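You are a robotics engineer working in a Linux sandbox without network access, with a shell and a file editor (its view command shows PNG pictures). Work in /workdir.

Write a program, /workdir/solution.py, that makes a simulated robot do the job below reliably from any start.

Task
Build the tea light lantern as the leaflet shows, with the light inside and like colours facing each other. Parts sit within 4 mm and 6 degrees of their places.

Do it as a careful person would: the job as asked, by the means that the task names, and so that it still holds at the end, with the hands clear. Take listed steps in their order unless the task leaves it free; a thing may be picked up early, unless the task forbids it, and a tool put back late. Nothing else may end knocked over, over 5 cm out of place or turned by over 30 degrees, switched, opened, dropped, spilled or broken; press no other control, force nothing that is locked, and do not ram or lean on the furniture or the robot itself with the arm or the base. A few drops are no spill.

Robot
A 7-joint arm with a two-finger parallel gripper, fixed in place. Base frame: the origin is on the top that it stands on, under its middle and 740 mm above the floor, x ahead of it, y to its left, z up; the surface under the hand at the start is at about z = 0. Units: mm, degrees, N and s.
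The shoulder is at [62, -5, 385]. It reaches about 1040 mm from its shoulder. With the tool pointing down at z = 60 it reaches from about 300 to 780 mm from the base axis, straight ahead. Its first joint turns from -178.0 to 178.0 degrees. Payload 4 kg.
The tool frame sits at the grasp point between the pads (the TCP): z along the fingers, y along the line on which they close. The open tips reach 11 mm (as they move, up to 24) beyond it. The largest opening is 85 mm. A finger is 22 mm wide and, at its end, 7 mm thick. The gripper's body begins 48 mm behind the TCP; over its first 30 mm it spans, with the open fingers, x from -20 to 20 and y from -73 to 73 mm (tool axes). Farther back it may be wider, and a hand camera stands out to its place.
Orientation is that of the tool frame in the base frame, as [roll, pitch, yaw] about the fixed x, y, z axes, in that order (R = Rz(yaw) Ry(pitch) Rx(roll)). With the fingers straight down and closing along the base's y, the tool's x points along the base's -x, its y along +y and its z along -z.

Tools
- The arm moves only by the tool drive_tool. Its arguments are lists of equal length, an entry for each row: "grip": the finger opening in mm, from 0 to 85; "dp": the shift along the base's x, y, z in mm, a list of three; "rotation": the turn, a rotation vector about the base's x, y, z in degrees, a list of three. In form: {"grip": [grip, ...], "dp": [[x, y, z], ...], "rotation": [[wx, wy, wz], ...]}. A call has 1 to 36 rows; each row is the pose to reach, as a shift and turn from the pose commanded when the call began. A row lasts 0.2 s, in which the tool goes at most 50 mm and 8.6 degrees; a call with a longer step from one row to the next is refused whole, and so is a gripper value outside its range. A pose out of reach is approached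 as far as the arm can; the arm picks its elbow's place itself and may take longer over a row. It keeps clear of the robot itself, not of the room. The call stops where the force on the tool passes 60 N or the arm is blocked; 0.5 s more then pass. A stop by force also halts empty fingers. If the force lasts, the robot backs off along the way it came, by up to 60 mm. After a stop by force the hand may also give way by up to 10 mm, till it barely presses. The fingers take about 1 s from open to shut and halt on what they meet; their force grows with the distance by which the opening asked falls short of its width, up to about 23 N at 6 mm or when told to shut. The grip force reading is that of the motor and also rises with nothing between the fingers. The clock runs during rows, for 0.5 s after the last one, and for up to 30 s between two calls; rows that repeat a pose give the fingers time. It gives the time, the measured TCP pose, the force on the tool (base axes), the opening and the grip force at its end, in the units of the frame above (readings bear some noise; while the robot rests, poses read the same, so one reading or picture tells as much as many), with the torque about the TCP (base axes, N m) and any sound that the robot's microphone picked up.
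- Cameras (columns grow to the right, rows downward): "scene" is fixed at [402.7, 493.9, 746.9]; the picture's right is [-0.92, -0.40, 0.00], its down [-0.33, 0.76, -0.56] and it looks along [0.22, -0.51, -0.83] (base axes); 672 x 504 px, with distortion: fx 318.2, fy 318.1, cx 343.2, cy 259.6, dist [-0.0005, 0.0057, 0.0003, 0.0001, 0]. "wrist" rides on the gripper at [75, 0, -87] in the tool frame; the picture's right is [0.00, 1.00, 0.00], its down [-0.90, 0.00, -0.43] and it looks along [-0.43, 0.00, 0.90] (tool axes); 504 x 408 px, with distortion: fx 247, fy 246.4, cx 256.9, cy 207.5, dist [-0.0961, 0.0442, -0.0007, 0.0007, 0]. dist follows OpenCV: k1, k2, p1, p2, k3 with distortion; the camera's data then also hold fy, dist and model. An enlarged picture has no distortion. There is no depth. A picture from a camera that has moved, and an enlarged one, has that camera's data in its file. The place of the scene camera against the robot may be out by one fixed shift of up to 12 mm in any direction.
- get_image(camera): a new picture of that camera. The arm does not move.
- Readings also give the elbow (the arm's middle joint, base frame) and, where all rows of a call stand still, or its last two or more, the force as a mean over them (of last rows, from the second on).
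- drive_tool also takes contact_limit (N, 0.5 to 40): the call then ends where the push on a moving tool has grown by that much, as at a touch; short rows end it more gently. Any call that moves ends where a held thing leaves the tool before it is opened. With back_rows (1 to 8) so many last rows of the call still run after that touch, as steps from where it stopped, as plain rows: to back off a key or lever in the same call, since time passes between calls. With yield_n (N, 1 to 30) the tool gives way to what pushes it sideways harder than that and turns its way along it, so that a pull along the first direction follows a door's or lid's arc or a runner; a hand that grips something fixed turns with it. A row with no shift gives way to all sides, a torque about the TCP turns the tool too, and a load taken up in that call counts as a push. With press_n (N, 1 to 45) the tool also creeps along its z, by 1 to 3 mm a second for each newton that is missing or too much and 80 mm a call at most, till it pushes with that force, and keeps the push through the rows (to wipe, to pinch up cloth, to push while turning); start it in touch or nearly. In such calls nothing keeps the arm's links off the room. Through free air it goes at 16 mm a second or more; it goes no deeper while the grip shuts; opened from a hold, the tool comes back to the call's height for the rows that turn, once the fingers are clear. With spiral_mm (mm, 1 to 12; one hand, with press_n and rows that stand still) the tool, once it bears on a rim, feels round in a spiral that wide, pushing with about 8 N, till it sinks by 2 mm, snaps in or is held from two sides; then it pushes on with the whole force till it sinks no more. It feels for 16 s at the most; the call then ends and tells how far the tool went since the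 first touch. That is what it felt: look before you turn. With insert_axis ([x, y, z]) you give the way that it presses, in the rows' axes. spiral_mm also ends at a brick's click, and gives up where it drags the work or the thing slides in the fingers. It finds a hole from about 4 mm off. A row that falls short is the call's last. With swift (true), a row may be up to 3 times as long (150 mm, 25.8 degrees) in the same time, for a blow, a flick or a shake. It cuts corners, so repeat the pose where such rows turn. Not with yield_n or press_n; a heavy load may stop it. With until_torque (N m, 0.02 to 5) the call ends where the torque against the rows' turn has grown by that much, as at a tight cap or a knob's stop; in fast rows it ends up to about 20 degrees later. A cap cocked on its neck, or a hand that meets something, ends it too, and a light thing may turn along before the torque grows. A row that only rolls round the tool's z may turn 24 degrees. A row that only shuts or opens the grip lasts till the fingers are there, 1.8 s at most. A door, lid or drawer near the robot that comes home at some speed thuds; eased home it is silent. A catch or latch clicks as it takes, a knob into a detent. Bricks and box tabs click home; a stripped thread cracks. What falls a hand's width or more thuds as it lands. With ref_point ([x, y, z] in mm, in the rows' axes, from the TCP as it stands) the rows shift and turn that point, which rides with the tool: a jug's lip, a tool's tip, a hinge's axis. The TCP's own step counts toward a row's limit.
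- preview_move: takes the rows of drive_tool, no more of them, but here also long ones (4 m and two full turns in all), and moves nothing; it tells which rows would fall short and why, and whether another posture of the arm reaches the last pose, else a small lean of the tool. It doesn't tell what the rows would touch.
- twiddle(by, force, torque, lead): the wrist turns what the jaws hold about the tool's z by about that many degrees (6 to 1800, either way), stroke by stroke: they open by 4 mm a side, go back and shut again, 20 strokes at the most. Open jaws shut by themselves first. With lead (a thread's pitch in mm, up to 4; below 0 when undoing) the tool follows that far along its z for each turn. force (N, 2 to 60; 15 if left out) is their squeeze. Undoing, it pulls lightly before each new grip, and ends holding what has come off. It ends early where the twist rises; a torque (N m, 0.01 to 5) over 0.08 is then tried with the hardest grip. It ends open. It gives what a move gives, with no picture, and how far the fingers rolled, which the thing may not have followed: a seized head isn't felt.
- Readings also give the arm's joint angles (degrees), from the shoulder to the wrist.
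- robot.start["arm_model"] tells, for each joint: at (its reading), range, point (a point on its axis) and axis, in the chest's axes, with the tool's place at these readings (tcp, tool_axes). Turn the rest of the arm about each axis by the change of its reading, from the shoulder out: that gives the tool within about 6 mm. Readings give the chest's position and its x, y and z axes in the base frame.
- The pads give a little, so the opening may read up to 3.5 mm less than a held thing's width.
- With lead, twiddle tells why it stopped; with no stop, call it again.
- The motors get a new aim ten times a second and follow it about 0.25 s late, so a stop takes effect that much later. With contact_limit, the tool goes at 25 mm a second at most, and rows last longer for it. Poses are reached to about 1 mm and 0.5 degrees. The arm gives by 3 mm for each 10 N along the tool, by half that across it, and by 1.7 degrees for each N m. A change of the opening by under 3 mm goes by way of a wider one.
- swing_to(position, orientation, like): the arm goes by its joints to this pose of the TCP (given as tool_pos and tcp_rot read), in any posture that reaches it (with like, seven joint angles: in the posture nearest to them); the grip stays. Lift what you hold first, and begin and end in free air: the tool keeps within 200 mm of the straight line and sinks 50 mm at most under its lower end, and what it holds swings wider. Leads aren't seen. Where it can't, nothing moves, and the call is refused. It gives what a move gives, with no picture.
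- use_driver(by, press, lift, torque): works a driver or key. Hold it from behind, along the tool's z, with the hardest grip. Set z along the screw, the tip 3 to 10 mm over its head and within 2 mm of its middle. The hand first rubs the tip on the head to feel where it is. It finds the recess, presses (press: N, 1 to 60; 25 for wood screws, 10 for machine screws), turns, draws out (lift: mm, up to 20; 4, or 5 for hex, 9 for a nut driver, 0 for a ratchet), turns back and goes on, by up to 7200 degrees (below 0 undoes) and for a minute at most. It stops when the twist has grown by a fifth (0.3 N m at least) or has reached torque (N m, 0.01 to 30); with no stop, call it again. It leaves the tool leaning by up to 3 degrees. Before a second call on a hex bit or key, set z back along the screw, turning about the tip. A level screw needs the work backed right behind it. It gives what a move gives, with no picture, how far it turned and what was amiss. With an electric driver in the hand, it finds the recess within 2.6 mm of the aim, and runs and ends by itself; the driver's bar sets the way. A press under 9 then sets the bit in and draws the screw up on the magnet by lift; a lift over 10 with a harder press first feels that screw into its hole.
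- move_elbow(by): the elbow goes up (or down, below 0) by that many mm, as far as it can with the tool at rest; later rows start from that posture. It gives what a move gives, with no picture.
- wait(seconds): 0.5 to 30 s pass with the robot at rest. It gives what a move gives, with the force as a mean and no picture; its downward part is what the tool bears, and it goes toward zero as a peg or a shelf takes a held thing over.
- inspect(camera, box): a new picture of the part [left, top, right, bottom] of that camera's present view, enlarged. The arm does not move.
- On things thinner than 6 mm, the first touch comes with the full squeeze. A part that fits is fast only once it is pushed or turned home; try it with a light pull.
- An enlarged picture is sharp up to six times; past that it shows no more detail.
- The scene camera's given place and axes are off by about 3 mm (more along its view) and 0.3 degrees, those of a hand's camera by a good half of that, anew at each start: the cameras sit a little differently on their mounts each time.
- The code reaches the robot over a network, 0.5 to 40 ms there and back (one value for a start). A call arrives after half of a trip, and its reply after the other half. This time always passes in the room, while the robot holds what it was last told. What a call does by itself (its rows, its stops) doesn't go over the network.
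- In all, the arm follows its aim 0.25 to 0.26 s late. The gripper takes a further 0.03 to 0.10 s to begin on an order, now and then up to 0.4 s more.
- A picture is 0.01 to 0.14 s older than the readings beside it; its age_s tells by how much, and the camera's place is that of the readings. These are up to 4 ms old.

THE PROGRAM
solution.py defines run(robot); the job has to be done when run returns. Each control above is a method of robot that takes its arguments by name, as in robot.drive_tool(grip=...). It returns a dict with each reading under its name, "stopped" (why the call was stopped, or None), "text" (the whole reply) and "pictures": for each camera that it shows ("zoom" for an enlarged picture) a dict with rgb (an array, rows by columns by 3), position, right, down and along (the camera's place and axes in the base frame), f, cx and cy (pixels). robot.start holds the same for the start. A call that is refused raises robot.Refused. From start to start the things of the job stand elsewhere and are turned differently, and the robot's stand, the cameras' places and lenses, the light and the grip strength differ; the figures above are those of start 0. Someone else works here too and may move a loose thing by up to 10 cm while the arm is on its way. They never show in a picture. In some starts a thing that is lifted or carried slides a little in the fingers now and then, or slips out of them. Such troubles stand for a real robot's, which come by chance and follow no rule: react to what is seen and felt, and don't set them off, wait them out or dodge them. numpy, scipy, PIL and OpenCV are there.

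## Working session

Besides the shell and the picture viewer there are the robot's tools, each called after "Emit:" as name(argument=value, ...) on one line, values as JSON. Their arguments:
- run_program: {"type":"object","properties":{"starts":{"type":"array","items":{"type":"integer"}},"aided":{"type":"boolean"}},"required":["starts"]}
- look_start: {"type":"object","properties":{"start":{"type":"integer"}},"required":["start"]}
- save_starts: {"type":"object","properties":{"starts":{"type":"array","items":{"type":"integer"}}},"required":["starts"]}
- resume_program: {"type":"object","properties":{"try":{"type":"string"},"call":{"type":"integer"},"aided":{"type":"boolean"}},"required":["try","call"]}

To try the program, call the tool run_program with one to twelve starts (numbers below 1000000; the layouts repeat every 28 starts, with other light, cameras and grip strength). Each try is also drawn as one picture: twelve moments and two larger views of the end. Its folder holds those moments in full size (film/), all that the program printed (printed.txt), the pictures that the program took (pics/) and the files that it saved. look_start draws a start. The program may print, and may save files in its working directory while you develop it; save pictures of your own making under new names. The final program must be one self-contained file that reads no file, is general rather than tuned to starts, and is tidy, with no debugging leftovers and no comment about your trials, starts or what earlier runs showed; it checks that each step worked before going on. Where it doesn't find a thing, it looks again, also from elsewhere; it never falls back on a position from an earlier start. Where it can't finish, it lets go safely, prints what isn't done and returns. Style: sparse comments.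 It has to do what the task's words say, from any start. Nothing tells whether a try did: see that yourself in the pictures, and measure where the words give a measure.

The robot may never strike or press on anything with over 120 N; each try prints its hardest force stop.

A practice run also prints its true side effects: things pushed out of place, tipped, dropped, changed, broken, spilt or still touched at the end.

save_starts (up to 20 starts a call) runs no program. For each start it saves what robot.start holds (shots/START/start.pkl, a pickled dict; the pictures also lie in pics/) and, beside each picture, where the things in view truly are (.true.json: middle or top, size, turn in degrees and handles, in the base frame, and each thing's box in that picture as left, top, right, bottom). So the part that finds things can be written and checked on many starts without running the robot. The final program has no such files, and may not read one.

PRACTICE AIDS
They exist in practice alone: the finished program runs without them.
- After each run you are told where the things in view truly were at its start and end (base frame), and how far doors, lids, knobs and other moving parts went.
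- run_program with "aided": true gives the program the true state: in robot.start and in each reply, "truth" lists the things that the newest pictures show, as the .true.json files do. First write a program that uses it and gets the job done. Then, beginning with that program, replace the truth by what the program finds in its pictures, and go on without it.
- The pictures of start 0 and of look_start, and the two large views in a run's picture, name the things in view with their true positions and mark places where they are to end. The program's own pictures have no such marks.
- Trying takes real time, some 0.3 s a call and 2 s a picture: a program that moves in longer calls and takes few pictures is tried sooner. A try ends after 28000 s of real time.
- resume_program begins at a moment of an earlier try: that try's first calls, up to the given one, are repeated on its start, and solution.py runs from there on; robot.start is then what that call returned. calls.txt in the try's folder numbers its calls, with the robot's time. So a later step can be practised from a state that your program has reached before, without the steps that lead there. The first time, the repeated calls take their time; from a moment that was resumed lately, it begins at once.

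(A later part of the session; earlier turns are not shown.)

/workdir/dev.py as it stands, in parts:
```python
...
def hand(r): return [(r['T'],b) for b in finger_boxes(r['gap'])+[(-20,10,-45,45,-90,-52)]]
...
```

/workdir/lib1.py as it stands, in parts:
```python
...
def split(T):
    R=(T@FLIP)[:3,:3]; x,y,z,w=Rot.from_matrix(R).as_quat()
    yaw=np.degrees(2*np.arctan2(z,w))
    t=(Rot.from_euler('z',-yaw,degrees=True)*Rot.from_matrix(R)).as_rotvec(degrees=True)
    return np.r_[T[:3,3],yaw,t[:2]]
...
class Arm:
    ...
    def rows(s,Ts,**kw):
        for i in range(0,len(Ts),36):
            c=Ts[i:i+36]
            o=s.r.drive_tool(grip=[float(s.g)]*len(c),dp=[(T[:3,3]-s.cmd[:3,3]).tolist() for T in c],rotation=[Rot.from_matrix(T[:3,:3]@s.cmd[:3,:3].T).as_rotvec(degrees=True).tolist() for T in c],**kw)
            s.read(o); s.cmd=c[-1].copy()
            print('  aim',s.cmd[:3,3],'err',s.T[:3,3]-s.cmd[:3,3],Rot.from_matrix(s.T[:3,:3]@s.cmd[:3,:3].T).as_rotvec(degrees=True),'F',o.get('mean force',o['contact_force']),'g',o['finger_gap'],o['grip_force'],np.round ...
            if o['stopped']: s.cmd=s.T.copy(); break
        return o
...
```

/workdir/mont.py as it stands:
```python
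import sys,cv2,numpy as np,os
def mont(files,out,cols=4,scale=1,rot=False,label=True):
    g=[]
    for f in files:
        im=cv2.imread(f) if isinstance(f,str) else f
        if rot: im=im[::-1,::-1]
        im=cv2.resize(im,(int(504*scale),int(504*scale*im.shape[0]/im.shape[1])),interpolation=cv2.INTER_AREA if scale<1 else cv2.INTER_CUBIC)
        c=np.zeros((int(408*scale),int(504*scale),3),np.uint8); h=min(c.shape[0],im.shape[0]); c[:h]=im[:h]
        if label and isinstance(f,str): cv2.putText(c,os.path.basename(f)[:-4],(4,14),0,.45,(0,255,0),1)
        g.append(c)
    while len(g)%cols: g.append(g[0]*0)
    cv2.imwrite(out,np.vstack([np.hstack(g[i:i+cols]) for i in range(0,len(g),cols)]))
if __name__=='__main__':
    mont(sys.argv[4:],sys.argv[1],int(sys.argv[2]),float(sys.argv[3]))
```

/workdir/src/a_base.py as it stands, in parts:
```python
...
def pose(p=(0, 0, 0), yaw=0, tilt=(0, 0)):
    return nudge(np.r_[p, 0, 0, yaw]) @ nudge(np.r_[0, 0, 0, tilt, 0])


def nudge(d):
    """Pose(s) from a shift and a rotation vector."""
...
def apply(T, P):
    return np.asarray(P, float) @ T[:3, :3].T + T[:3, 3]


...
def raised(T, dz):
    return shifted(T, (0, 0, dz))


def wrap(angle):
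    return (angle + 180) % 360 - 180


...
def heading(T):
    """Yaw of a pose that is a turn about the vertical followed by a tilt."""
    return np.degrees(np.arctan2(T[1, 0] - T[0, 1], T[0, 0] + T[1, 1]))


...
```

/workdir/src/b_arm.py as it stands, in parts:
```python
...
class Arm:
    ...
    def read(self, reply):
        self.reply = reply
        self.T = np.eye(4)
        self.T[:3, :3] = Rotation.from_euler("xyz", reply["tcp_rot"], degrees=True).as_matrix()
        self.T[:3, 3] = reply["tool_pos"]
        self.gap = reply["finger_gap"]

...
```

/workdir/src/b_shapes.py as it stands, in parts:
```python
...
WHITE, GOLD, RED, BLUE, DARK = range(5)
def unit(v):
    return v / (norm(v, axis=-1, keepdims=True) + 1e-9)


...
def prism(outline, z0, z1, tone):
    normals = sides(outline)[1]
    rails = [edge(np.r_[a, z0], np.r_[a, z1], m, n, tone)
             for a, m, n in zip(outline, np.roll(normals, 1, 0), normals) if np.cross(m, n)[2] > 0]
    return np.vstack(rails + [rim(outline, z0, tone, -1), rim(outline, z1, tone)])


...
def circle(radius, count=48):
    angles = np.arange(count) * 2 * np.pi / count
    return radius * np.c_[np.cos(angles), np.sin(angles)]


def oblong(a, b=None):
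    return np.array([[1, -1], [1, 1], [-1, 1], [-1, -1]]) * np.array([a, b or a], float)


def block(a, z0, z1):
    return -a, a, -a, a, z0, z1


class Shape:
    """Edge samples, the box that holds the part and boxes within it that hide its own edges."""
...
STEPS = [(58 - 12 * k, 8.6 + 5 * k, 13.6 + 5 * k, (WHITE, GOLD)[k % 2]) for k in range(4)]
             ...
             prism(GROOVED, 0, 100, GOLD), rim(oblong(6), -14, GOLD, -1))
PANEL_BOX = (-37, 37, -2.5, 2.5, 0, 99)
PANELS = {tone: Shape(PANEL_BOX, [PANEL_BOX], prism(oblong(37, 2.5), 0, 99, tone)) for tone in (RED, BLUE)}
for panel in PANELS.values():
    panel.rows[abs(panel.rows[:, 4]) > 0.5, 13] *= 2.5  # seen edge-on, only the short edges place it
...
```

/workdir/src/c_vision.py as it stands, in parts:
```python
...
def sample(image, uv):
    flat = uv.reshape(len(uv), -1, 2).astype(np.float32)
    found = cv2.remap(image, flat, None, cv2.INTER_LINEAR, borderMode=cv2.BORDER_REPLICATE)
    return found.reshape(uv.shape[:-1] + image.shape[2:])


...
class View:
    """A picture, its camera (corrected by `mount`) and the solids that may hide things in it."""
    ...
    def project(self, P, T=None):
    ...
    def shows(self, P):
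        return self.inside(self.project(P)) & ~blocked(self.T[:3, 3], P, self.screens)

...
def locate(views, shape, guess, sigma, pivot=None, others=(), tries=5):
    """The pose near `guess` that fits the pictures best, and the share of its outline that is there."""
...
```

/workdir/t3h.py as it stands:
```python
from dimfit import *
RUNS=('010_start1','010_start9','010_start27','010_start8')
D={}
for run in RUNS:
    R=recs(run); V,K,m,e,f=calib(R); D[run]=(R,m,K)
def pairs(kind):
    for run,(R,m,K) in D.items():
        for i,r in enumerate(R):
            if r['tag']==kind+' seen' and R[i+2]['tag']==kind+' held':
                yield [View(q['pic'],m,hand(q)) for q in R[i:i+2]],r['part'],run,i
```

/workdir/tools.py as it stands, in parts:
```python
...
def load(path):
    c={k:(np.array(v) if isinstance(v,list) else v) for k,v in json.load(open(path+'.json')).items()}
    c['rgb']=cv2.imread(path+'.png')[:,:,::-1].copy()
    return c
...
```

Emit:
resume_program(try="010_start9", call=197)

```text
start 9: the program ran to its end; ended at 224 s after 4 calls; force stops 0; side effects: lantern pane is still touched; picture: runs/011_start9/film.png
truly, at the start (base frame, mm): battery tea light middle [573.0, 360.0, 25.0], turned -68.0 degrees; grooved lantern post middle [675.0, 265.0, 70.0], turned 0.0 degrees; grooved lantern post middle [728.0, 265.0, 70.0], turned 0.0 degrees; grooved lantern post middle [781.0, 265.0, 70.0], turned 0.0 degrees; grooved lantern post middle [834.0, 265.0, 70.0], turned 0.0 degrees; red window panel middle [425.0, 270.0, 58.0], turned -90.0 degrees; blue window panel middle [375.0, 270.0, 58.0], turned -90.0 degrees; red window panel middle [325.0, 270.0, 58.0], turned -90.0 degrees; blue window panel middle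 [275.0, 270.0, 58.0], turned -90.0 degrees; stepped lantern roof middle [319.0, 150.0, 33.0], turned 9.0 degrees; lantern leaflet middle [629.0, -61.0, 133.0], turned 179.0 degrees; marble lantern plinth middle [550.0, 235.0, 23.0], turned -180.0 degrees; black project board middle [550.0, 210.0, 15.0], turned -180.0 degrees
truly, at the end (base frame, mm): battery tea light middle [550.0, 235.0, 51.0], turned -120.0 degrees; grooved lantern post middle [508.0, 277.0, 74.0], turned -90.0 degrees; grooved lantern post middle [593.0, 278.0, 74.0], turned -179.0 degrees; grooved lantern post middle [595.0, 194.0, 74.0], turned 90.0 degrees; grooved lantern post middle [543.0, 193.0, 75.0], turned 0.0 degrees; red window panel middle [489.0, 352.0, 331.0], turned -138.0 degrees; blue window panel middle [375.0, 270.0, 58.0], turned -90.0 degrees; red window panel middle [325.0, 270.0, 58.0], turned -90.0 degrees; blue window panel middle [275.0, 270.0, 58.0], turned -90.0 degrees; stepped lantern roof middle [319.0, 150.0, 33.0], turned 9.0 degrees; marble lantern plinth middle [551.0, 235.0, 23.0], turned -180.0 degrees; black project board middle [550.0, 210.0, 15.0], turned 180.0 degrees
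[226.6 642.7 589.9] [489.016 351.436 312.94 ] [[-1.74528583e-03  9.99996975e-01 -1.73314113e-03  4.26300000e+02]
 [ 9.99974108e-01  1.73314113e-03 -6.98428520e-03  2.68600000e+02]
 [-6.98126030e-03 -1.74528583e-03 -9.99974108e-01  3.66900000e+02]
 [ 0.00000000e+00  0.00000000e+00  0.00000000e+00  1.00000000e+00]]
```

```bash
cd /workdir; python - <<'E'
import pickle,cv2,numpy as np
R=pickle.load(open('runs/011_start9/z.pkl','rb'))
cv2.imwrite('v/m.png',cv2.resize(R[0][0]['zoom']['rgb'][:,:,::-1],None,fx=1.5,fy=1.5))
R=pickle.load(open('runs/010_start9/rec.pkl','rb'))
for i in (26,34,42,50,51,55,56,57,58,59): print(i,R[i]['tag'],[(t['centre'],t['yaw'],t['tilt']) for t in R[i]['truth'] if 'post' in t['name']])
E
cat runs/011_start9/calls.txt | tail -8
```

```text
26 post in [([508.0, 278.0, 74.0], -89.0, 0), ([728.0, 265.0, 70.0], 0.0, 0), ([781.0, 265.0, 70.0], 0.0, 0), ([834.0, 265.0, 70.0], 0.0, 0)]
34 post in [([508.0, 277.0, 74.0], -89.0, 0), ([592.0, 277.0, 74.0], -180.0, 0), ([781.0, 265.0, 70.0], 0.0, 0), ([834.0, 265.0, 70.0], 0.0, 0)]
42 post in [([508.0, 277.0, 74.0], -89.0, 0), ([592.0, 277.0, 74.0], -180.0, 0), ([592.0, 194.0, 74.0], 90.0, 0), ([834.0, 265.0, 70.0], 0.0, 0)]
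50 post in [([508.0, 276.0, 74.0], -89.0, 0), ([591.0, 276.0, 74.0], -180.0, 0), ([592.0, 193.0, 74.0], 90.0, 0), ([508.0, 192.0, 74.0], 0.0, 0)]
51 frame [([508.0, 276.0, 74.0], -89.0, 0), ([591.0, 276.0, 74.0], -180.0, 0), ([592.0, 193.0, 74.0], 90.0, 0), ([508.0, 192.0, 74.0], 0.0, 0)]
55 window up [([508.0, 276.0, 74.0], -89.0, 0), ([591.0, 276.0, 74.0], -180.0, 0), ([592.0, 193.0, 74.0], 90.0, 0), ([508.0, 192.0, 74.0], 0.0, 0)]
56 window over [([508.0, 276.0, 74.0], -89.0, 0), ([591.0, 276.0, 74.0], -180.0, 0), ([592.0, 193.0, 74.0], 90.0, 0), ([508.0, 192.0, 74.0], 0.0, 0)]
57 window near [([508.0, 276.0, 74.0], -89.0, 0), ([591.0, 276.0, 74.0], -180.0, 0), ([592.0, 193.0, 74.0], 90.0, 0), ([508.0, 192.0, 74.0], 0.0, 0)]
58 window down [([508.0, 276.0, 74.0], -89.0, 0), ([591.0, 276.0, 74.0], -180.0, 0), ([592.0, 193.0, 74.0], 91.0, 0), ([508.0, 192.0, 74.0], 1.0, 0)]
59 window in [([508.0, 276.0, 74.0], -89.0, 0), ([591.0, 276.0, 74.0], -180.0, 0), ([592.0, 193.0, 74.0], 91.0, 0), ([508.0, 192.0, 74.0], 1.0, 0)]
194 218.3 s drive_tool
195 218.3 s inspect
196 220.1 s drive_tool
197 220.1 s inspect
198 220.2 s get_image
199 222.3 s drive_tool
200 224.4 s drive_tool
201 224.5 s inspect
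```

View /workdir/v/m.png

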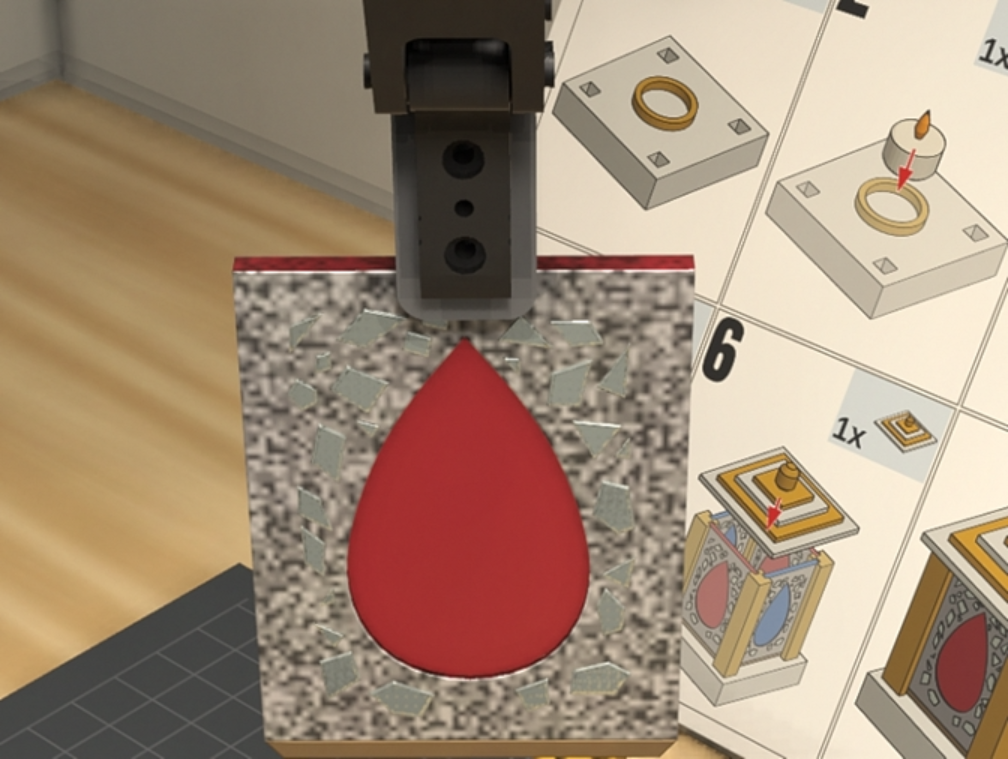

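View /workdir/runs/011_start9/film.png

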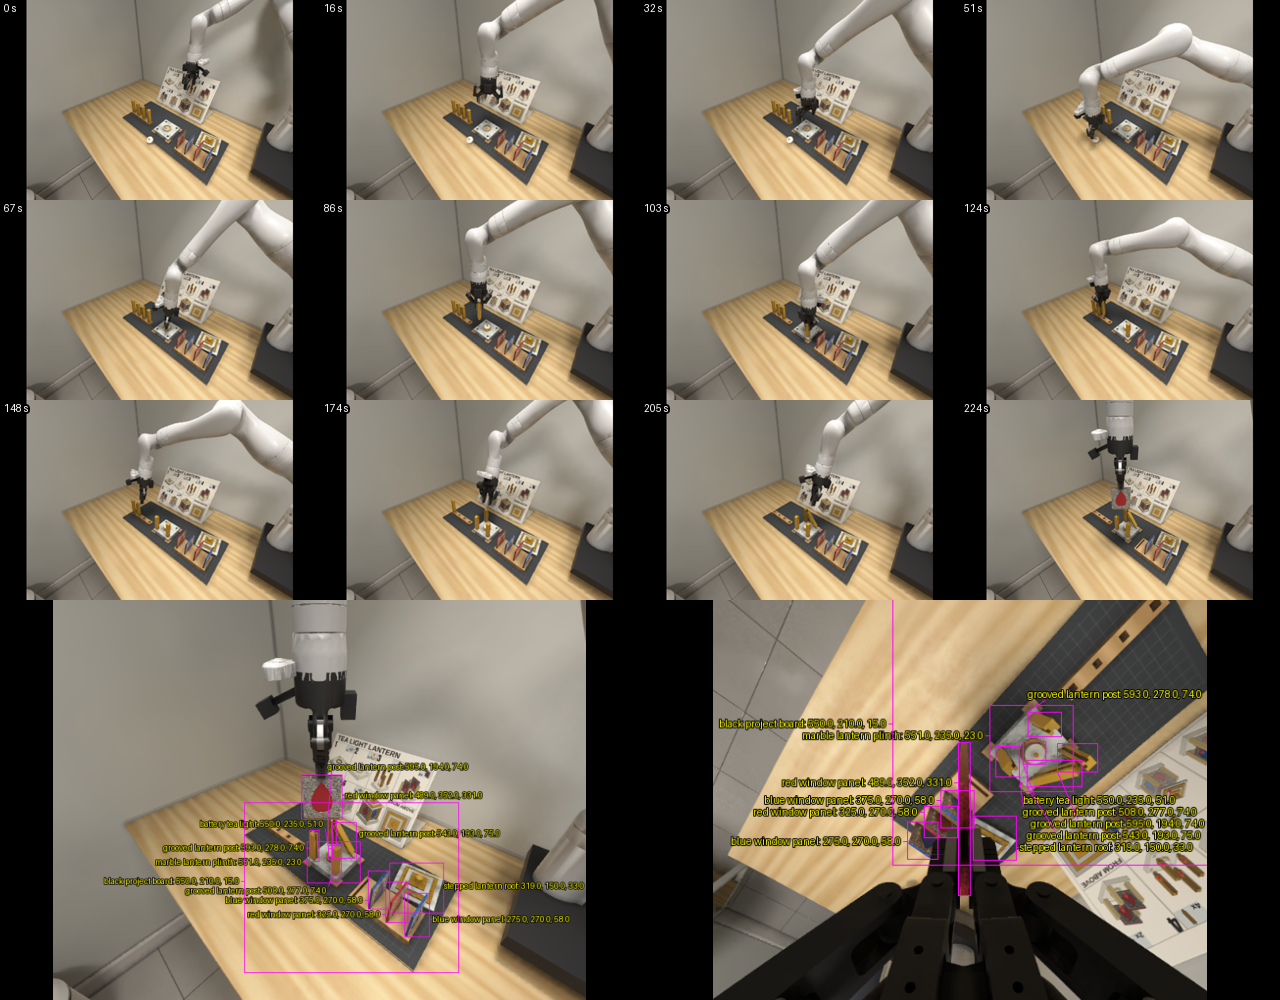

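```bash
cd /workdir; python - <<'E'
from dev import *
from scipy.optimize import least_squares
R=pickle.load(open('runs/011_start9/z.pkl','rb')); v=View(R[0][0]['zoom']); T=R[0][1]
uv=(np.array([[234,271],[695,270],[265,740.5],[678,738],[235,257],[693,255]])+.5)/1.5-.5
G=pose((489,352,281.5),42)
eye=apply(inv(G),v.T[:3,3]); s=np.sign(eye[1]); print(eye)
for sx in (1,-1):
    def res(x):
        P=np.array([[-37*sx,2.5*s,99],[37*sx,2.5*s,99],[-37*sx,2.5*s,x[6]],[37*sx,2.5*s,x[6]],[-37*sx,-2.5*s,99],[37*sx,-2.5*s,99]])
        return np.r_[(v.project(apply(G@nudge(x[:6]),P))-uv).ravel(),x[3:5]/.5]
    r=least_squares(res,np.zeros(7)); print(r.x,r.fun)
E
```

```text
[ -0.48 391.61 308.4 ]
[   6.09    0.62    0.12   -0.33    1.3  -179.85    1.36] [ 0.81 -9.31 -0.75 -9.94  1.5  -0.35 -1.91  0.18 -1.51  9.6   1.8   9.63 -0.66  2.59]
[ 6.03 -1.04 -0.16  0.16  0.26  0.08  4.19] [-0.66  0.44  0.24 -0.3   0.38 -0.28 -0.7   0.22  0.33 -0.02  0.39 -0.07  0.31  0.52]
```

```bash
cd /workdir; python - <<'E'
s=open('src/b_shapes.py').read()
s=s.replace("""PANEL_BOX = (-37, 37, -2.5, 2.5, 0, 99)
PANELS = {tone: Shape(PANEL_BOX, [PANEL_BOX], prism(oblong(37, 2.5), 0, 99, tone)) for tone in (RED, BLUE)}
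""","""PANELS = {tone: Shape((-37, 37, -2.5, 2.5, 0, 99), [(-37, 37, -2.5, 2.5, 4, 99)],
                      prism(oblong(37, 2.5), 4, 99, tone)) for tone in (RED, BLUE)}
""")
open('src/b_shapes.py','w').write(s)
E
python t6.py window | awk '{print}' | cut -c1-110 | head -90; python - <<'E'
import pickle,glob,json,numpy as np
for d in sorted(glob.glob('/workdir/shots/*'))[:28]:
    s=pickle.load(open(d+'/start.pkl','rb'))
    am=s['arm_model']
    if d.endswith('/0'): print(s.keys(), type(am), am.keys() if isinstance(am,dict) else am[0])
    print(d[-2:],s['chest position'],s['tool_pos'],s['tcp_rot'],s['pictures']['wrist']['rgb'].shape,round(s['pictures']['wrist']['f']),s['pictures']['scene']['rgb'].shape,round(s['pictures']['scene']['f']),np.round((np.array(s['pictures']['wrist']['position'])-s['tool_pos'])))
E
```

```text
start1 49 window seen  err [ 0.23 -0.98 -1.25] tilt 0.6 0 q 0.92 0.29s 
start1 50 window at    err [ 0.15 -0.77 -0.47] tilt 0.5 0 q 0.99 0.31s 
start1 51 window held  err [0.3  1.17 0.42] tilt 0.8 0 q 0.96 0.29s 
start1 52 window up    err [-0.13 -0.3  -0.76] tilt 0.5 0 q 0.97 0.28s 
start1 53 window over  err [0.99 0.26 1.08] tilt 2.1 1 q 0.96 0.32s 
start9 52 window seen  err [ 0.28 -0.47 -0.29] tilt 0.2 0 q 0.94 0.30s 
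start9 53 window at    err [-0.11 -0.68 -0.88] tilt 0.6 0 q 1.00 0.32s 
start9 54 window held  err [0.31 0.87 1.16] tilt 1.2 0 q 0.95 0.29s 
start9 55 window up    err [-0.01 -0.64 -0.79] tilt 0.5 0 q 1.00 0.29s 
start9 56 window over  err [-1.02 -0.22 -1.06] tilt 1.1 1 q 0.97 0.32s 
start9 57 window near  err [-1.05  0.09 -0.88] tilt 0.4 0 q 0.97 0.33s 
start9 58 window down  err [0.65 0.13 0.14] tilt 0.7 0 q 0.92 0.26s 
start9 59 window in    err [-0.41  0.44  1.92] tilt 0.6 0 q 1.00 0.27s <<<
start9 60 window seen  err [ 0.23 -1.11 -1.96] tilt 0.9 0 q 0.97 0.32s <<<
start9 61 window at    err [-0.14 -0.85 -0.58] tilt 0.5 0 q 0.98 0.31s 
start9 62 window held  err [-0.19  0.95  0.6 ] tilt 1.4 0 q 0.89 0.31s 
start9 63 window up    err [ 0.23 -1.1  -0.1 ] tilt 0.4 0 q 1.00 0.32s 
start9 64 window over  err [-1.09  0.14 -1.15] tilt 0.1 0 q 0.98 0.32s 
start9 65 window near  err [-0.93 -0.79 -0.94] tilt 0.1 0 q 0.89 0.33s 
start9 66 window down  err [ 0.75 -0.62  0.15] tilt 1.0 1 q 0.99 0.23s 
start9 67 window in    err [-0.23  0.05  2.14] tilt 0.6 0 q 0.98 0.26s <<<
start9 68 window seen  err [-0.08 -1.49 -1.39] tilt 0.7 0 q 0.86 0.33s <<<
start9 69 window at    err [-0.03 -1.23 -0.56] tilt 0.6 0 q 0.96 0.30s 
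start9 70 window held  err [0.52 0.97 0.95] tilt 1.6 0 q 0.88 0.33s <<<
start9 71 window up    err [ 0.43 -0.57 -0.23] tilt 0.4 0 q 0.99 0.33s 
start9 72 window over  err [-0.7  -1.27 -1.41] tilt 0.6 1 q 0.91 0.32s <<<
start9 73 window near  err [ 0.17 -1.43 -0.76] tilt 0.2 0 q 0.93 0.33s <<<
start9 74 window down  err [-0.15  1.34  0.43] tilt 0.6 0 q 1.00 0.27s <<<
start9 75 window in    err [ 0.47 -0.17 -0.05] tilt 0.4 0 q 0.99 0.26s 
start9 76 window seen  err [-0.17 -0.33 -0.03] tilt 0.2 0 q 0.89 0.33s 
start9 77 window at    err [-0.06 -0.84 -0.41] tilt 0.4 0 q 0.98 0.36s 
start9 78 window held  err [0.1  0.95 0.87] tilt 1.3 0 q 0.91 0.31s 
start9 79 window up    err [-0.14 -1.04 -0.55] tilt 0.3 0 q 1.00 0.32s 
start9 80 window over  err [-0.32 -1.65 -1.29] tilt 0.9 1 q 0.92 0.33s <<<
start9 81 window near  err [ 0.3  -1.53 -1.06] tilt 0.3 0 q 0.94 0.32s <<<
start9 82 window down  err [-0.7   1.2  -0.13] tilt 0.8 0 q 1.00 0.26s <<<
start9 83 window in    err [-0.67 -0.49 -0.39] tilt 0.3 0 q 1.00 0.26s 
start27 49 window seen  err [ 0.52 -0.76 -1.41] tilt 0.6 0 q 0.98 0.34s 
start27 50 window at    err [ 0.06  0.2  -0.34] tilt 0.3 0 q 0.98 0.30s 
start27 51 window held  err [0.1  1.17 0.32] tilt 0.8 0 q 0.94 0.31s 
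start27 52 window up    err [-0.81  3.18 43.97] tilt 4.5 3 q 0.49 0.28s <<<
start27 53 window over  err [ 0.98 -1.02 50.87] tilt 1.9 3 q 0.55 0.28s <<<
start8 49 window seen  err [-1.05 -0.3  -1.44] tilt 0.7 0 q 0.98 0.31s 
start8 50 window at    err [-0.36 -0.39 -0.43] tilt 0.4 0 q 0.98 0.31s 
start8 51 window held  err [ 1.19 -0.3   0.81] tilt 1.7 0 q 0.95 0.32s <<<
start8 52 window up    err [-1.31  0.01 -0.12] tilt 1.0 0 q 0.99 0.34s <<<
start8 53 window over  err [-0.27  1.03 -0.21] tilt 0.8 1 q 0.99 0.32s 
start8 54 window near  err [-0.42  0.71 -0.14] tilt 1.0 1 q 0.98 0.33s 
start8 55 window down  err [ 0.24 -0.37  0.21] tilt 0.5 0 q 1.00 0.28s 
start8 56 window in    err [0.55 0.15 2.08] tilt 0.7 0 q 1.00 0.27s <<<
start8 57 window seen  err [-1.08 -0.32 -1.68] tilt 0.8 0 q 0.96 0.33s <<<
start8 58 window at    err [-0.92 -0.43 -0.79] tilt 0.6 0 q 0.99 0.31s 
start8 59 window held  err [ 0.92 -0.63  0.57] tilt 1.2 0 q 0.86 0.31s 
start8 60 window up    err [-0.59  0.15 -0.87] tilt 0.7 0 q 0.92 0.33s 
start8 61 window over  err [-0.5   0.68 -1.09] tilt 0.2 0 q 0.98 0.33s 
start8 62 window near  err [-0.28  0.9  -1.14] tilt 0.2 0 q 0.98 0.36s 
start8 63 window down  err [-0.4  -0.35  0.74] tilt 0.6 0 q 0.98 0.28s 
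start8 64 window in    err [-0.19  0.42  1.92] tilt 0.6 0 q 0.98 0.28s <<<
start8 65 window seen  err [-0.85 -0.07 -1.83] tilt 0.8 0 q 0.85 0.32s <<<
start8 66 window at    err [-0.54 -0.49 -0.43] tilt 0.5 0 q 0.98 0.31s 
start8 67 window held  err [ 0.91 -0.6   0.32] tilt 1.1 0 q 0.92 0.31s 
start8 68 window up    err [-1.54 -0.1  -0.75] tilt 1.0 0 q 0.99 0.33s <<<
start8 69 window over  err [-1.25 -0.47 -0.41] tilt 0.8 0 q 0.94 0.33s <<<
start8 70 window near  err [-1.35 -0.56 -0.5 ] tilt 0.8 0 q 0.94 0.33s <<<
start8 71 window down  err [0.73 0.14 0.  ] tilt 0.3 0 q 1.00 0.29s 
start8 72 window in    err [ 0.48 -0.11  1.99] tilt 0.5 0 q 1.00 0.26s <<<
start8 73 window seen  err [ 0.16 -0.22 -0.04] tilt 0.2 0 q 0.97 0.33s 
start8 74 window at    err [-0.56 -0.47 -0.21] tilt 0.4 0 q 0.97 0.30s 
start8 75 window held  err [ 1.03 -0.1   0.69] tilt 1.0 0 q 0.95 0.32s 
start8 76 window up    err [-0.47 -0.36 -0.27] tilt 0.4 0 q 1.00 0.31s 
start8 77 window over  err [-1.39  0.18 -0.41] tilt 0.2 0 q 1.00 0.37s <<<
start8 78 window near  err [-1.61 -0.26 -0.14] tilt 0.2 0 q 1.00 0.33s <<<
start8 79 window down  err [ 0.55 -1.    1.22] tilt 0.8 0 q 1.00 0.27s 
start8 80 window in    err [-0.33 -0.35  0.01] tilt 0.3 0 q 1.00 0.26s 
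dict_keys(['stopped', 'text', 'time', 'tool_pos', 'tcp_rot', 'contact_force', 'wrist_torque', 'finger_gap', 'grip_force', 'joint angles', 'elbow', 'chest position', 'chest axes', 'pictures', 'arm_model']) <class 'dict'> dict_keys(['at', 'range', 'point', 'axis', 'slides', 'tcp', 'tool_axes'])
/0 [0.0, -0.1, 384.9] [535.5, -93.1, 319.7] [180.0, 0.0, 180.0] (408, 504, 3) 247 (504, 672, 3) 318 [-75.   0.  88.]
/1 [-0.0, 0.2, 384.9] [520.1, 76.2, 329.5] [-180.0, 0.0, -180.0] (408, 504, 3) 247 (504, 672, 3) 336 [-75.  -0.  88.]
10 [-0.1, -0.2, 384.9] [253.8, 412.7, 284.1] [180.0, 0.0, 180.0] (408, 504, 3) 247 (504, 672, 3) 272 [-75.   0.  88.]
11 [0.0, -0.1, 384.9] [412.0, 354.3, 282.2] [180.0, 0.0, 180.0] (408, 504, 3) 247 (504, 672, 3) 264 [-75.   0.  88.]
12 [0.2, -0.0, 384.8] [523.9, -153.4, 301.1] [-180.0, 0.0, 180.0] (408, 504, 3) 247 (504, 672, 3) 278 [-75.  -1.  88.]
13 [0.1, 0.0, 384.7] [541.5, -46.6, 307.8] [-180.0, 0.0, 180.0] (408, 504, 3) 247 (504, 672, 3) 258 [-75.   0.  88.]
14 [0.0, 0.1, 384.8] [401.7, 341.6, 340.0] [-180.0, 0.0, -180.0] (408, 504, 3) 247 (504, 672, 3) 348 [-75.  -0.  88.]
15 [-0.0, 0.1, 384.9] [542.2, -35.0, 271.0] [-180.0, 0.0, 180.0] (408, 504, 3) 247 (504, 672, 3) 360 [-75.  -0.  88.]
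16 [-0.1, -0.0, 384.9] [459.9, 13.9, 356.8] [-180.0, 0.1, 180.0] (408, 504, 3) 247 (504, 672, 3) 263 [-75.   0.  88.]
17 [-0.2, -0.1, 384.8] [449.8, 292.5, 361.0] [180.0, 0.0, 180.0] (408, 504, 3) 247 (504, 672, 3) 263 [-75.  -0.  88.]
18 [0.0, -0.0, 384.7] [238.2, 393.1, 328.9] [-180.0, 0.0, -180.0] (408, 504, 3) 247 (504, 672, 3) 317 [-75.   0.  88.]
19 [-0.1, 0.1, 384.9] [561.1, -66.7, 314.1] [180.0, 0.0, -180.0] (408, 504, 3) 247 (504, 672, 3) 307 [-75.  -0.  88.]
/2 [-0.1, -0.0, 384.7] [542.1, -38.8, 350.9] [180.0, 0.0, -180.0] (408, 504, 3) 247 (504, 672, 3) 270 [-75.  -0.  88.]
20 [0.1, -0.0, 384.8] [543.7, 10.6, 334.2] [180.0, 0.1, 180.0] (408, 504, 3) 247 (504, 672, 3) 302 [-75.   0.  88.]
21 [0.2, 0.1, 384.9] [539.3, -68.4, 307.6] [180.0, 0.0, -179.9] (408, 504, 3) 247 (504, 672, 3) 326 [-75.  -0.  88.]
22 [-0.2, -0.2, 384.7] [352.6, 330.6, 292.3] [-180.0, 0.0, -180.0] (408, 504, 3) 247 (504, 672, 3) 301 [-75.  -0.  88.]
23 [0.0, 0.0, 384.8] [197.9, 453.2, 342.6] [-180.0, 0.0, 179.9] (408, 504, 3) 247 (504, 672, 3) 348 [-75.   0.  88.]
24 [-0.1, -0.0, 384.7] [511.6, -83.3, 297.6] [-180.0, 0.0, -180.0] (408, 504, 3) 247 (504, 672, 3) 251 [-75.   0.  88.]
25 [-0.0, 0.0, 384.6] [259.8, 461.9, 259.0] [-180.0, 0.0, -180.0] (408, 504, 3) 247 (504, 672, 3) 316 [-75.  -0.  88.]
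26 [0.0, 0.1, 384.7] [474.0, 235.4, 304.1] [179.9, 0.1, 179.9] (408, 504, 3) 247 (504, 672, 3) 336 [-75.   0.  88.]
27 [0.0, -0.1, 385.0] [394.5, 324.7, 320.3] [180.0, 0.0, -180.0] (408, 504, 3) 247 (504, 672, 3) 327 [-75.   0.  88.]
/3 [0.2, 0.0, 384.6] [223.6, 509.9, 265.0] [-180.0, 0.0, -180.0] (408, 504, 3) 247 (504, 672, 3) 358 [-75.  -0.  88.]
/4 [-0.1, -0.2, 385.0] [510.8, -71.7, 350.1] [180.0, 0.0, 180.0] (408, 504, 3) 247 (504, 672, 3) 312 [-75.  -1.  88.]
/5 [0.1, 0.1, 384.7] [374.5, -239.0, 268.3] [180.0, 0.0, 180.0] (408, 504, 3) 247 (504, 672, 3) 330 [-75.  -0.  88.]
/6 [-0.0, -0.1, 384.8] [334.3, 428.4, 254.2] [-180.0, 0.0, -180.0] (408, 504, 3) 247 (504, 672, 3) 329 [-75.  -0.  88.]
/8 [0.0, 0.1, 384.9] [381.6, -386.8, 320.6] [-180.0, 0.0, 180.0] (408, 504, 3) 247 (504, 672, 3) 284 [-75.  -0.  87.]
/9 [-0.0, -0.2, 384.8] [542.0, 39.4, 253.4] [-180.0, 0.0, 180.0] (408, 504, 3) 247 (504, 672, 3) 305 [-75.  -0.  88.]
```

```bash
cd /workdir; cat > t8.py <<'E'
from t3h import *
def grip_frame(T):
    y=T[:3,1]; x=unit(np.cross(y,[0,0,1.])); F=np.eye(4); F[:3,:3]=np.c_[x,y,np.cross(x,y)]; F[:3,3]=T[:3,3]; return F
C=[]
for run,(R,m,K) in D.items():
    for i,r in enumerate(R):
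        if not r['tag'].startswith('window') or run in('010_start27',): continue
        G=raised(r['part'],K[2,3]); c=apply(G,(0,0,49.5))
        t=min([t for t in r['truth'] if 'window' in t['name']],key=lambda t:norm(t['centre']-c))
        if norm(t['centre']-c)>8: continue
        K0=raised(R[0]['K'],K[2,3])
        O=[(K0,(108,302,14,46,0,27.5)),(K0,(-288,-112,-12,82,0,24)),(K0,block(58,0,31.5))]+[(pose(np.array(q['centre'])-[0,0,41.5],q['yaw']),b) for q in r['truth'] if 'post' in q['name'] and q is not t for b in POST.boxes]
        C.append((r,t,G,K,O,View(r['pic'],m,hand(r))))
for hw,z0,z1 in eval(sys.argv[1]):
    E={}
    for r,t,G,K,O,v in C:
        tag=r['tag'].split()[1]
        if tag in('held','down','near'): continue
        sh=Shape((-37,37,-2.5,2.5,0,99),[(-hw,hw,-2.5,2.5,z0,z1)],prism(oblong(hw,2.5),z0,z1,RED if 'red' in t['name'] else BLUE)); sh.rows[abs(sh.rows[:,4])>.5,13]*=2.5
        if tag in('up','over'): T,f=locate([v],sh,G,(1.5,.4,14,.4,2.5,.4),grip_frame(r['T']),O,2)
        else: T,f=locate([v],sh,G,(2,1.5,1,1.5,.5,1),None,O,2)
        e=apply(T,(0,0,49.5))-t['centre']-[0,0,K[2,3]-(.5 if tag in ('seen','at','in','held') else 0)]
        F=grip_frame(r['T']); s=np.sign(F[:3,0]@r['T'][:3,0])
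        E.setdefault(tag,[]).append(np.r_[e@F[:3,:3]*[s,1,1],s*T[:3,2]@F[:3,0]*57])
    print(hw,z0,z1)
    for k,e in E.items(): print('  ',k,np.mean(e,0),np.std(e,0))
E
python t8.py "[(37,4,99),(36.5,4,99),(36.5,6,99),(36.5,6,98.5)]"
```

```text
37 4 99
   seen [-0.91  0.16 -1.32 -0.6 ] [0.49 0.17 0.71 0.29]
   at [-0.76  0.2  -0.53 -0.48] [0.25 0.26 0.2  0.08]
   up [-0.91  0.1  -0.46 -0.57] [0.37 0.2  0.3  0.28]
   over [-1.09  0.01 -0.83  0.15] [0.53 0.4  0.45 0.82]
   in [-0.15 -0.05  1.31  0.34] [0.36 0.39 0.96 0.32]
36.5 4 99
   seen [-0.56  0.16  0.01 -0.13] [0.52 0.16 0.66 0.28]
   at [-0.27  0.2   0.02 -0.22] [0.25 0.26 0.18 0.07]
   up [-0.14  0.1   0.28 -0.43] [0.37 0.2  0.29 0.28]
   over [-0.53  0.02 -0.19 -0.  ] [0.35 0.41 0.44 0.54]
   in [ 0.07 -0.05  2.11  0.59] [0.14 0.39 1.06 0.36]
36.5 6 99
   seen [-0.56  0.15  0.01 -0.13] [0.53 0.17 0.66 0.27]
   at [-0.27  0.18  0.02 -0.21] [0.25 0.27 0.18 0.07]
   up [ 0.35  0.1   0.6  -0.65] [0.42 0.2  0.29 0.28]
   over [0.12 0.01 0.22 0.02] [0.32 0.4  0.42 0.8 ]
   in [ 0.07 -0.05  2.11  0.59] [0.14 0.39 1.06 0.36]
36.5 6 98.5
   seen [-0.98  0.15 -0.03 -0.2 ] [0.22 0.18 0.24 0.08]
   at [-0.44  0.18  0.4  -0.14] [0.24 0.26 0.18 0.07]
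   up [ 0.46  0.1   1.18 -0.71] [0.43 0.2  0.29 0.28]
   over [ 0.17  0.02  0.76 -0.13] [0.25 0.41 0.41 0.67]
   in [-0.06 -0.05  2.47  0.68] [0.14 0.39 1.07 0.35]
```

```bash
cd /workdir; python - <<'E'
s=open('src/b_shapes.py').read()
s=s.replace("[(-37, 37, -2.5, 2.5, 4, 99)]","[(-36.5, 36.5, -2.5, 2.5, 5, 99)]").replace("prism(oblong(37, 2.5), 4, 99, tone)","prism(oblong(36.5, 2.5), 5, 99, tone)")
open('src/b_shapes.py','w').write(s)
E
cat > src/d_find.py <<'E'


def marks(points, z, tone, weight):
    return [(x, y, z, tone, weight / len(points)) for x, y in points]


def square_ring(half):
    return np.vstack([oblong(half), circle(half, 4)])


POST_SLOTS = [(125 + 53 * k, 30) for k in range(4)]
PANEL_SLOTS = [(-125 - 50 * k, 35) for k in range(4)]
KIT_MARKS = np.array(
    marks(np.vstack([circle(35, 8), circle(49, 4), circle(7, 4)]), 32, WHITE, 1)
    + marks(circle(22, 8), 32, GOLD, 0.4) + marks(square_ring(82), 8, DARK, 0.7)
    + marks([(u, v) for u in range(-100, 301, 50) for v in (-140, -90)], 8, DARK, 0.7)
    + marks([(u, v) for u in range(-200, 201, 100) for v in (-180, 135)], 8, DARK, -0.4)
    + marks(POST_SLOTS, 80, GOLD, 0.3) + marks(PANEL_SLOTS, 80, DARK, -0.2))
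LIGHT_MARKS = np.array(marks(circle(12, 12), 22, WHITE, 1) + marks(circle(30, 12), 22, WHITE, -1)
                       + marks([(0, 0)], 32, GOLD, 0.25))
ROOF_MARKS = np.array([row for a, _, z, tone in STEPS for row in
                       marks(square_ring(a - 6), z, tone, 0.4) + marks(square_ring(a - 6), z, WHITE + GOLD - tone, -0.2)])


def scan(view, pattern, centre, half, step, yaws, count):
    """The likeliest level poses round `centre` for a pattern of marks (x, y, z, tone, weight)."""
    n, pad = int(2 * half / step) + 1, int(norm(pattern[:, :2], axis=1).max() / step) + 1
    axis = (np.arange(n + 2 * pad) - pad) * step - half
    x, y = np.meshgrid(centre[0] + axis, centre[1] + axis)
    maps = {}
    for z in set(pattern[:, 2]):
        P = np.dstack([x, y, np.full(x.shape, z)])
        seen = view.shows(P.reshape(-1, 3)).reshape(*x.shape, 1)
        maps[z] = cv2.split(cv2.GaussianBlur(sample(view.tones, view.project(P)) * seen, (0, 0), 0.7))
    scores = np.zeros((len(yaws), n, n), np.float32)
    for score, yaw in zip(scores, yaws):
        cells = np.round(apply(pose(yaw=yaw), pattern[:, :3]) / step).astype(int) + pad
        for (i, j, _), (z, tone, weight) in zip(cells, pattern[:, 2:].tolist()):
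            score += weight * maps[z][int(tone)][j:j + n, i:i + n]
    best, turn, found = scores.max(0), scores.argmax(0), []
    x, y = x[pad:-pad, pad:-pad], y[pad:-pad, pad:-pad]
    for _ in range(count):
        at = np.unravel_index(best.argmax(), best.shape)
        found.append((float(best[at]), pose((x[at], y[at], 0), yaws[turn[at]])))
        best[np.hypot(x - x[at], y - y[at]) < 30] = -9
    return found
E
cat > t9.py <<'E'
from dev import *
import json
for d in sorted(glob.glob('/workdir/shots/*'),key=lambda d:int(d.split('/')[-1])):
    s=pickle.load(open(d+'/start.pkl','rb')); tr=json.load(open(glob.glob(d+'/pics/*scene.true.json')[0])); tr=tr['things'] if isinstance(tr,dict) else tr
    g=lambda n:next((t for t in tr if n in t['name']),None)
    v=View(s['pictures']['scene']); t0=time.time()
    F=scan(v,KIT_MARKS,(300,0),650,5,range(0,360,5),3); t1=time.time()
    K=F[0][1]; p=g('plinth')
    o='%s kit %s %4.0f %s %.1fs'%(d[-2:],K[:2,3]-p['centre'][:2],wrap(heading(K)-p['yaw']-180),np.array([f[0] for f in F]),t1-t0)
    for n,M,Y in (('tea light',LIGHT_MARKS,[0]),('roof',ROOF_MARKS,range(0,90,6))):
        F=scan(v,M,K[:3,3],500,3,Y,5); t=g(n)
        if t is None: o+=' | none'; continue
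        k=int(np.argmin([norm(f[1][:2,3]-t['centre'][:2]) for f in F]))
        o+=' | #%d %s %s'%(k,F[k][1][:2,3]-t['centre'][:2],np.array([f[0] for f in F[:3]]))
    print(o,'%.1f'%(time.time()-t1))
E
python t9.py
```

```text
Traceback (most recent call last):
  File "/workdir/t9.py", line 9, in <module>
    o='%s kit %s %4.0f %s %.1fs'%(d[-2:],K[:2,3]-p['centre'][:2],wrap(heading(K)-p['yaw']-180),np.array([f[0] for f in F]),t1-t0)
                                                 ~^^^^^^^^^^
TypeError: 'NoneType' object is not subscriptable
```

```bash
cd /workdir; sed -i "s/p=g('plinth')/ps=min([t for t in tr if 'post' in t['name']],key=lambda t:norm(K[:2,3]-t['centre'][:2])); p=dict(centre=(pose(ps['centre'],ps['yaw'])@pose((-125,-30,0)))[:3,3],yaw=ps['yaw']-180)/" t9.py; python t9.py
```

```text
/0 kit [  5. -10.]    0 [2.27 1.89 1.87] 0.9s | #0 [ 4. -9.] [0.75 0.54 0.5 ] | #0 [ 6. -8.] [1.19 0.79 0.76] 0.6
/1 kit [ 5. -5.]    0 [2.42 2.03 2.  ] 0.8s | #3 [ -4. -16.] [0.52 0.51 0.42] | #0 [ 2. -9.] [1.21 0.74 0.68] 0.6
/2 kit [10.  0.]    0 [2.07 1.8  1.7 ] 0.8s | #1 [5. 2.] [0.64 0.56 0.56] | #0 [ 4. -2.] [1.32 0.91 0.73] 0.6
/3 kit [0. 5.]    0 [2.36 1.88 1.8 ] 0.7s | #0 [4. 7.] [0.67 0.57 0.47] | #0 [3. 3.] [1.04 0.77 0.69] 0.6
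/4 kit [15. -5.]    0 [2.29 1.97 1.83] 0.7s | #2 [15. -4.] [0.66 0.49 0.48] | #0 [15. -9.] [1.28 0.83 0.75] 0.6
/5 kit [0. 5.]    0 [2.25 1.89 1.86] 0.7s | #1 [-5.  3.] [0.61 0.61 0.48] | #0 [-5.  7.] [1.28 0.81 0.78] 0.6
/6 kit [0. 5.]    0 [2.29 2.01 1.8 ] 0.7s | #1 [1. 5.] [0.61 0.6  0.58] | #0 [-5.  0.] [1.25 0.86 0.75] 0.5
/8 kit [ 0. 10.]    0 [2.21 1.92 1.87] 0.6s | #0 [-1.  3.] [0.48 0.44 0.41] | #0 [0. 7.] [1.12 0.72 0.64] 0.7
/9 kit [10.  0.]    0 [2.17 1.83 1.72] 0.8s | #1 [6. 5.] [0.64 0.63 0.46] | #0 [ 5. -4.] [1.25 0.81 0.71] 0.6
10 kit [  5. -15.]    0 [2.3  1.91 1.89] 0.7s | #2 [  6. -17.] [0.55 0.54 0.49] | #2 [ 2. 14.] [1.18 0.8  0.78] 0.6
11 kit [-5.  0.]    0 [2.17 1.94 1.75] 0.8s | #3 [-41. -94.] [0.58 0.55 0.48] | #0 [-11.  -1.] [1.1  0.74 0.6 ] 0.6
12 kit [0. 0.]    0 [2.07 1.68 1.64] 0.7s | #0 [1. 4.] [0.57 0.48 0.48] | #0 [ 1. -2.] [1.1  0.76 0.69] 0.5
13 kit [ 10. -10.]    0 [2.19 1.96 1.81] 0.7s | #1 [ 4. -9.] [0.58 0.44 0.33] | #0 [  4. -12.] [1.02 0.66 0.65] 0.5
14 kit [ 5. 10.]    0 [2.02 1.76 1.72] 0.6s | #3 [ 7. 13.] [0.55 0.46 0.39] | #0 [14. 15.] [0.88 0.64 0.55] 0.5
15 kit [5. 5.]    0 [2.22 1.89 1.8 ] 0.9s | #2 [4. 6.] [0.63 0.52 0.49] | #0 [2. 3.] [1.2  0.8  0.64] 0.6
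16 kit [5. 0.]    0 [2.23 1.92 1.83] 0.6s | #0 [-397.  -51.] [0.56 0.46 0.43] | #0 [ 0. -4.] [1.26 0.8  0.77] 0.5
17 kit [15. -5.]    0 [2.05 1.76 1.72] 0.9s | #4 [ 13. -11.] [0.56 0.47 0.42] | #0 [  9. -13.] [1.05 0.67 0.65] 0.6
18 kit [  5. -10.]    0 [2.37 1.94 1.82] 0.6s | #0 [ 6. -8.] [0.63 0.52 0.51] | #0 [  8. -14.] [1.19 0.78 0.67] 0.6
19 kit [5. 0.]    0 [2.08 1.83 1.74] 0.9s | #1 [-1.  5.] [0.57 0.47 0.45] | #0 [ 3. -1.] [1.12 0.7  0.69] 0.6
20 kit [ 10. -15.]    0 [2.09 1.83 1.74] 0.7s | #1 [  7. -14.] [0.54 0.48 0.42] | #1 [ 8. 10.] [1.05 0.68 0.66] 0.6
21 kit [15. -5.]    0 [2.35 1.97 1.86] 1.0s | #2 [15. -9.] [0.58 0.56 0.48] | #0 [ 11. -10.] [1.27 0.86 0.69] 0.6
22 kit [10. -5.]    0 [2.29 1.9  1.83] 0.6s | #0 [4. 1.] [0.65 0.59 0.54] | #0 [  7. -12.] [1.1  0.71 0.69] 0.5
23 kit [5. 5.]    0 [2.3  1.96 1.9 ] 0.9s | #1 [2. 1.] [0.61 0.59 0.57] | #0 [10.  2.] [1.22 0.78 0.75] 0.6
24 kit [ 5. -5.]    0 [2.19 1.91 1.83] 0.7s | #0 [ 2. -1.] [0.54 0.45 0.45] | #0 [11. -4.] [1.04 0.68 0.66] 0.6
25 kit [5. 0.]    0 [2.23 1.76 1.7 ] 1.0s | #2 [-3.  0.] [0.63 0.58 0.5 ] | #0 [ 2. -6.] [1.15 0.78 0.77] 0.6
26 kit [ 5. 10.]    5 [1.98 1.78 1.77] 0.6s | #0 [7. 5.] [0.55 0.45 0.37] | #1 [11. 17.] [0.58 0.56 0.53] 0.5
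27 kit [-5. -5.]    0 [2.17 1.8  1.8 ] 0.9s | #2 [-3. -5.] [0.55 0.5  0.49] | #0 [ -8. -12.] [0.85 0.61 0.57] 0.5
```

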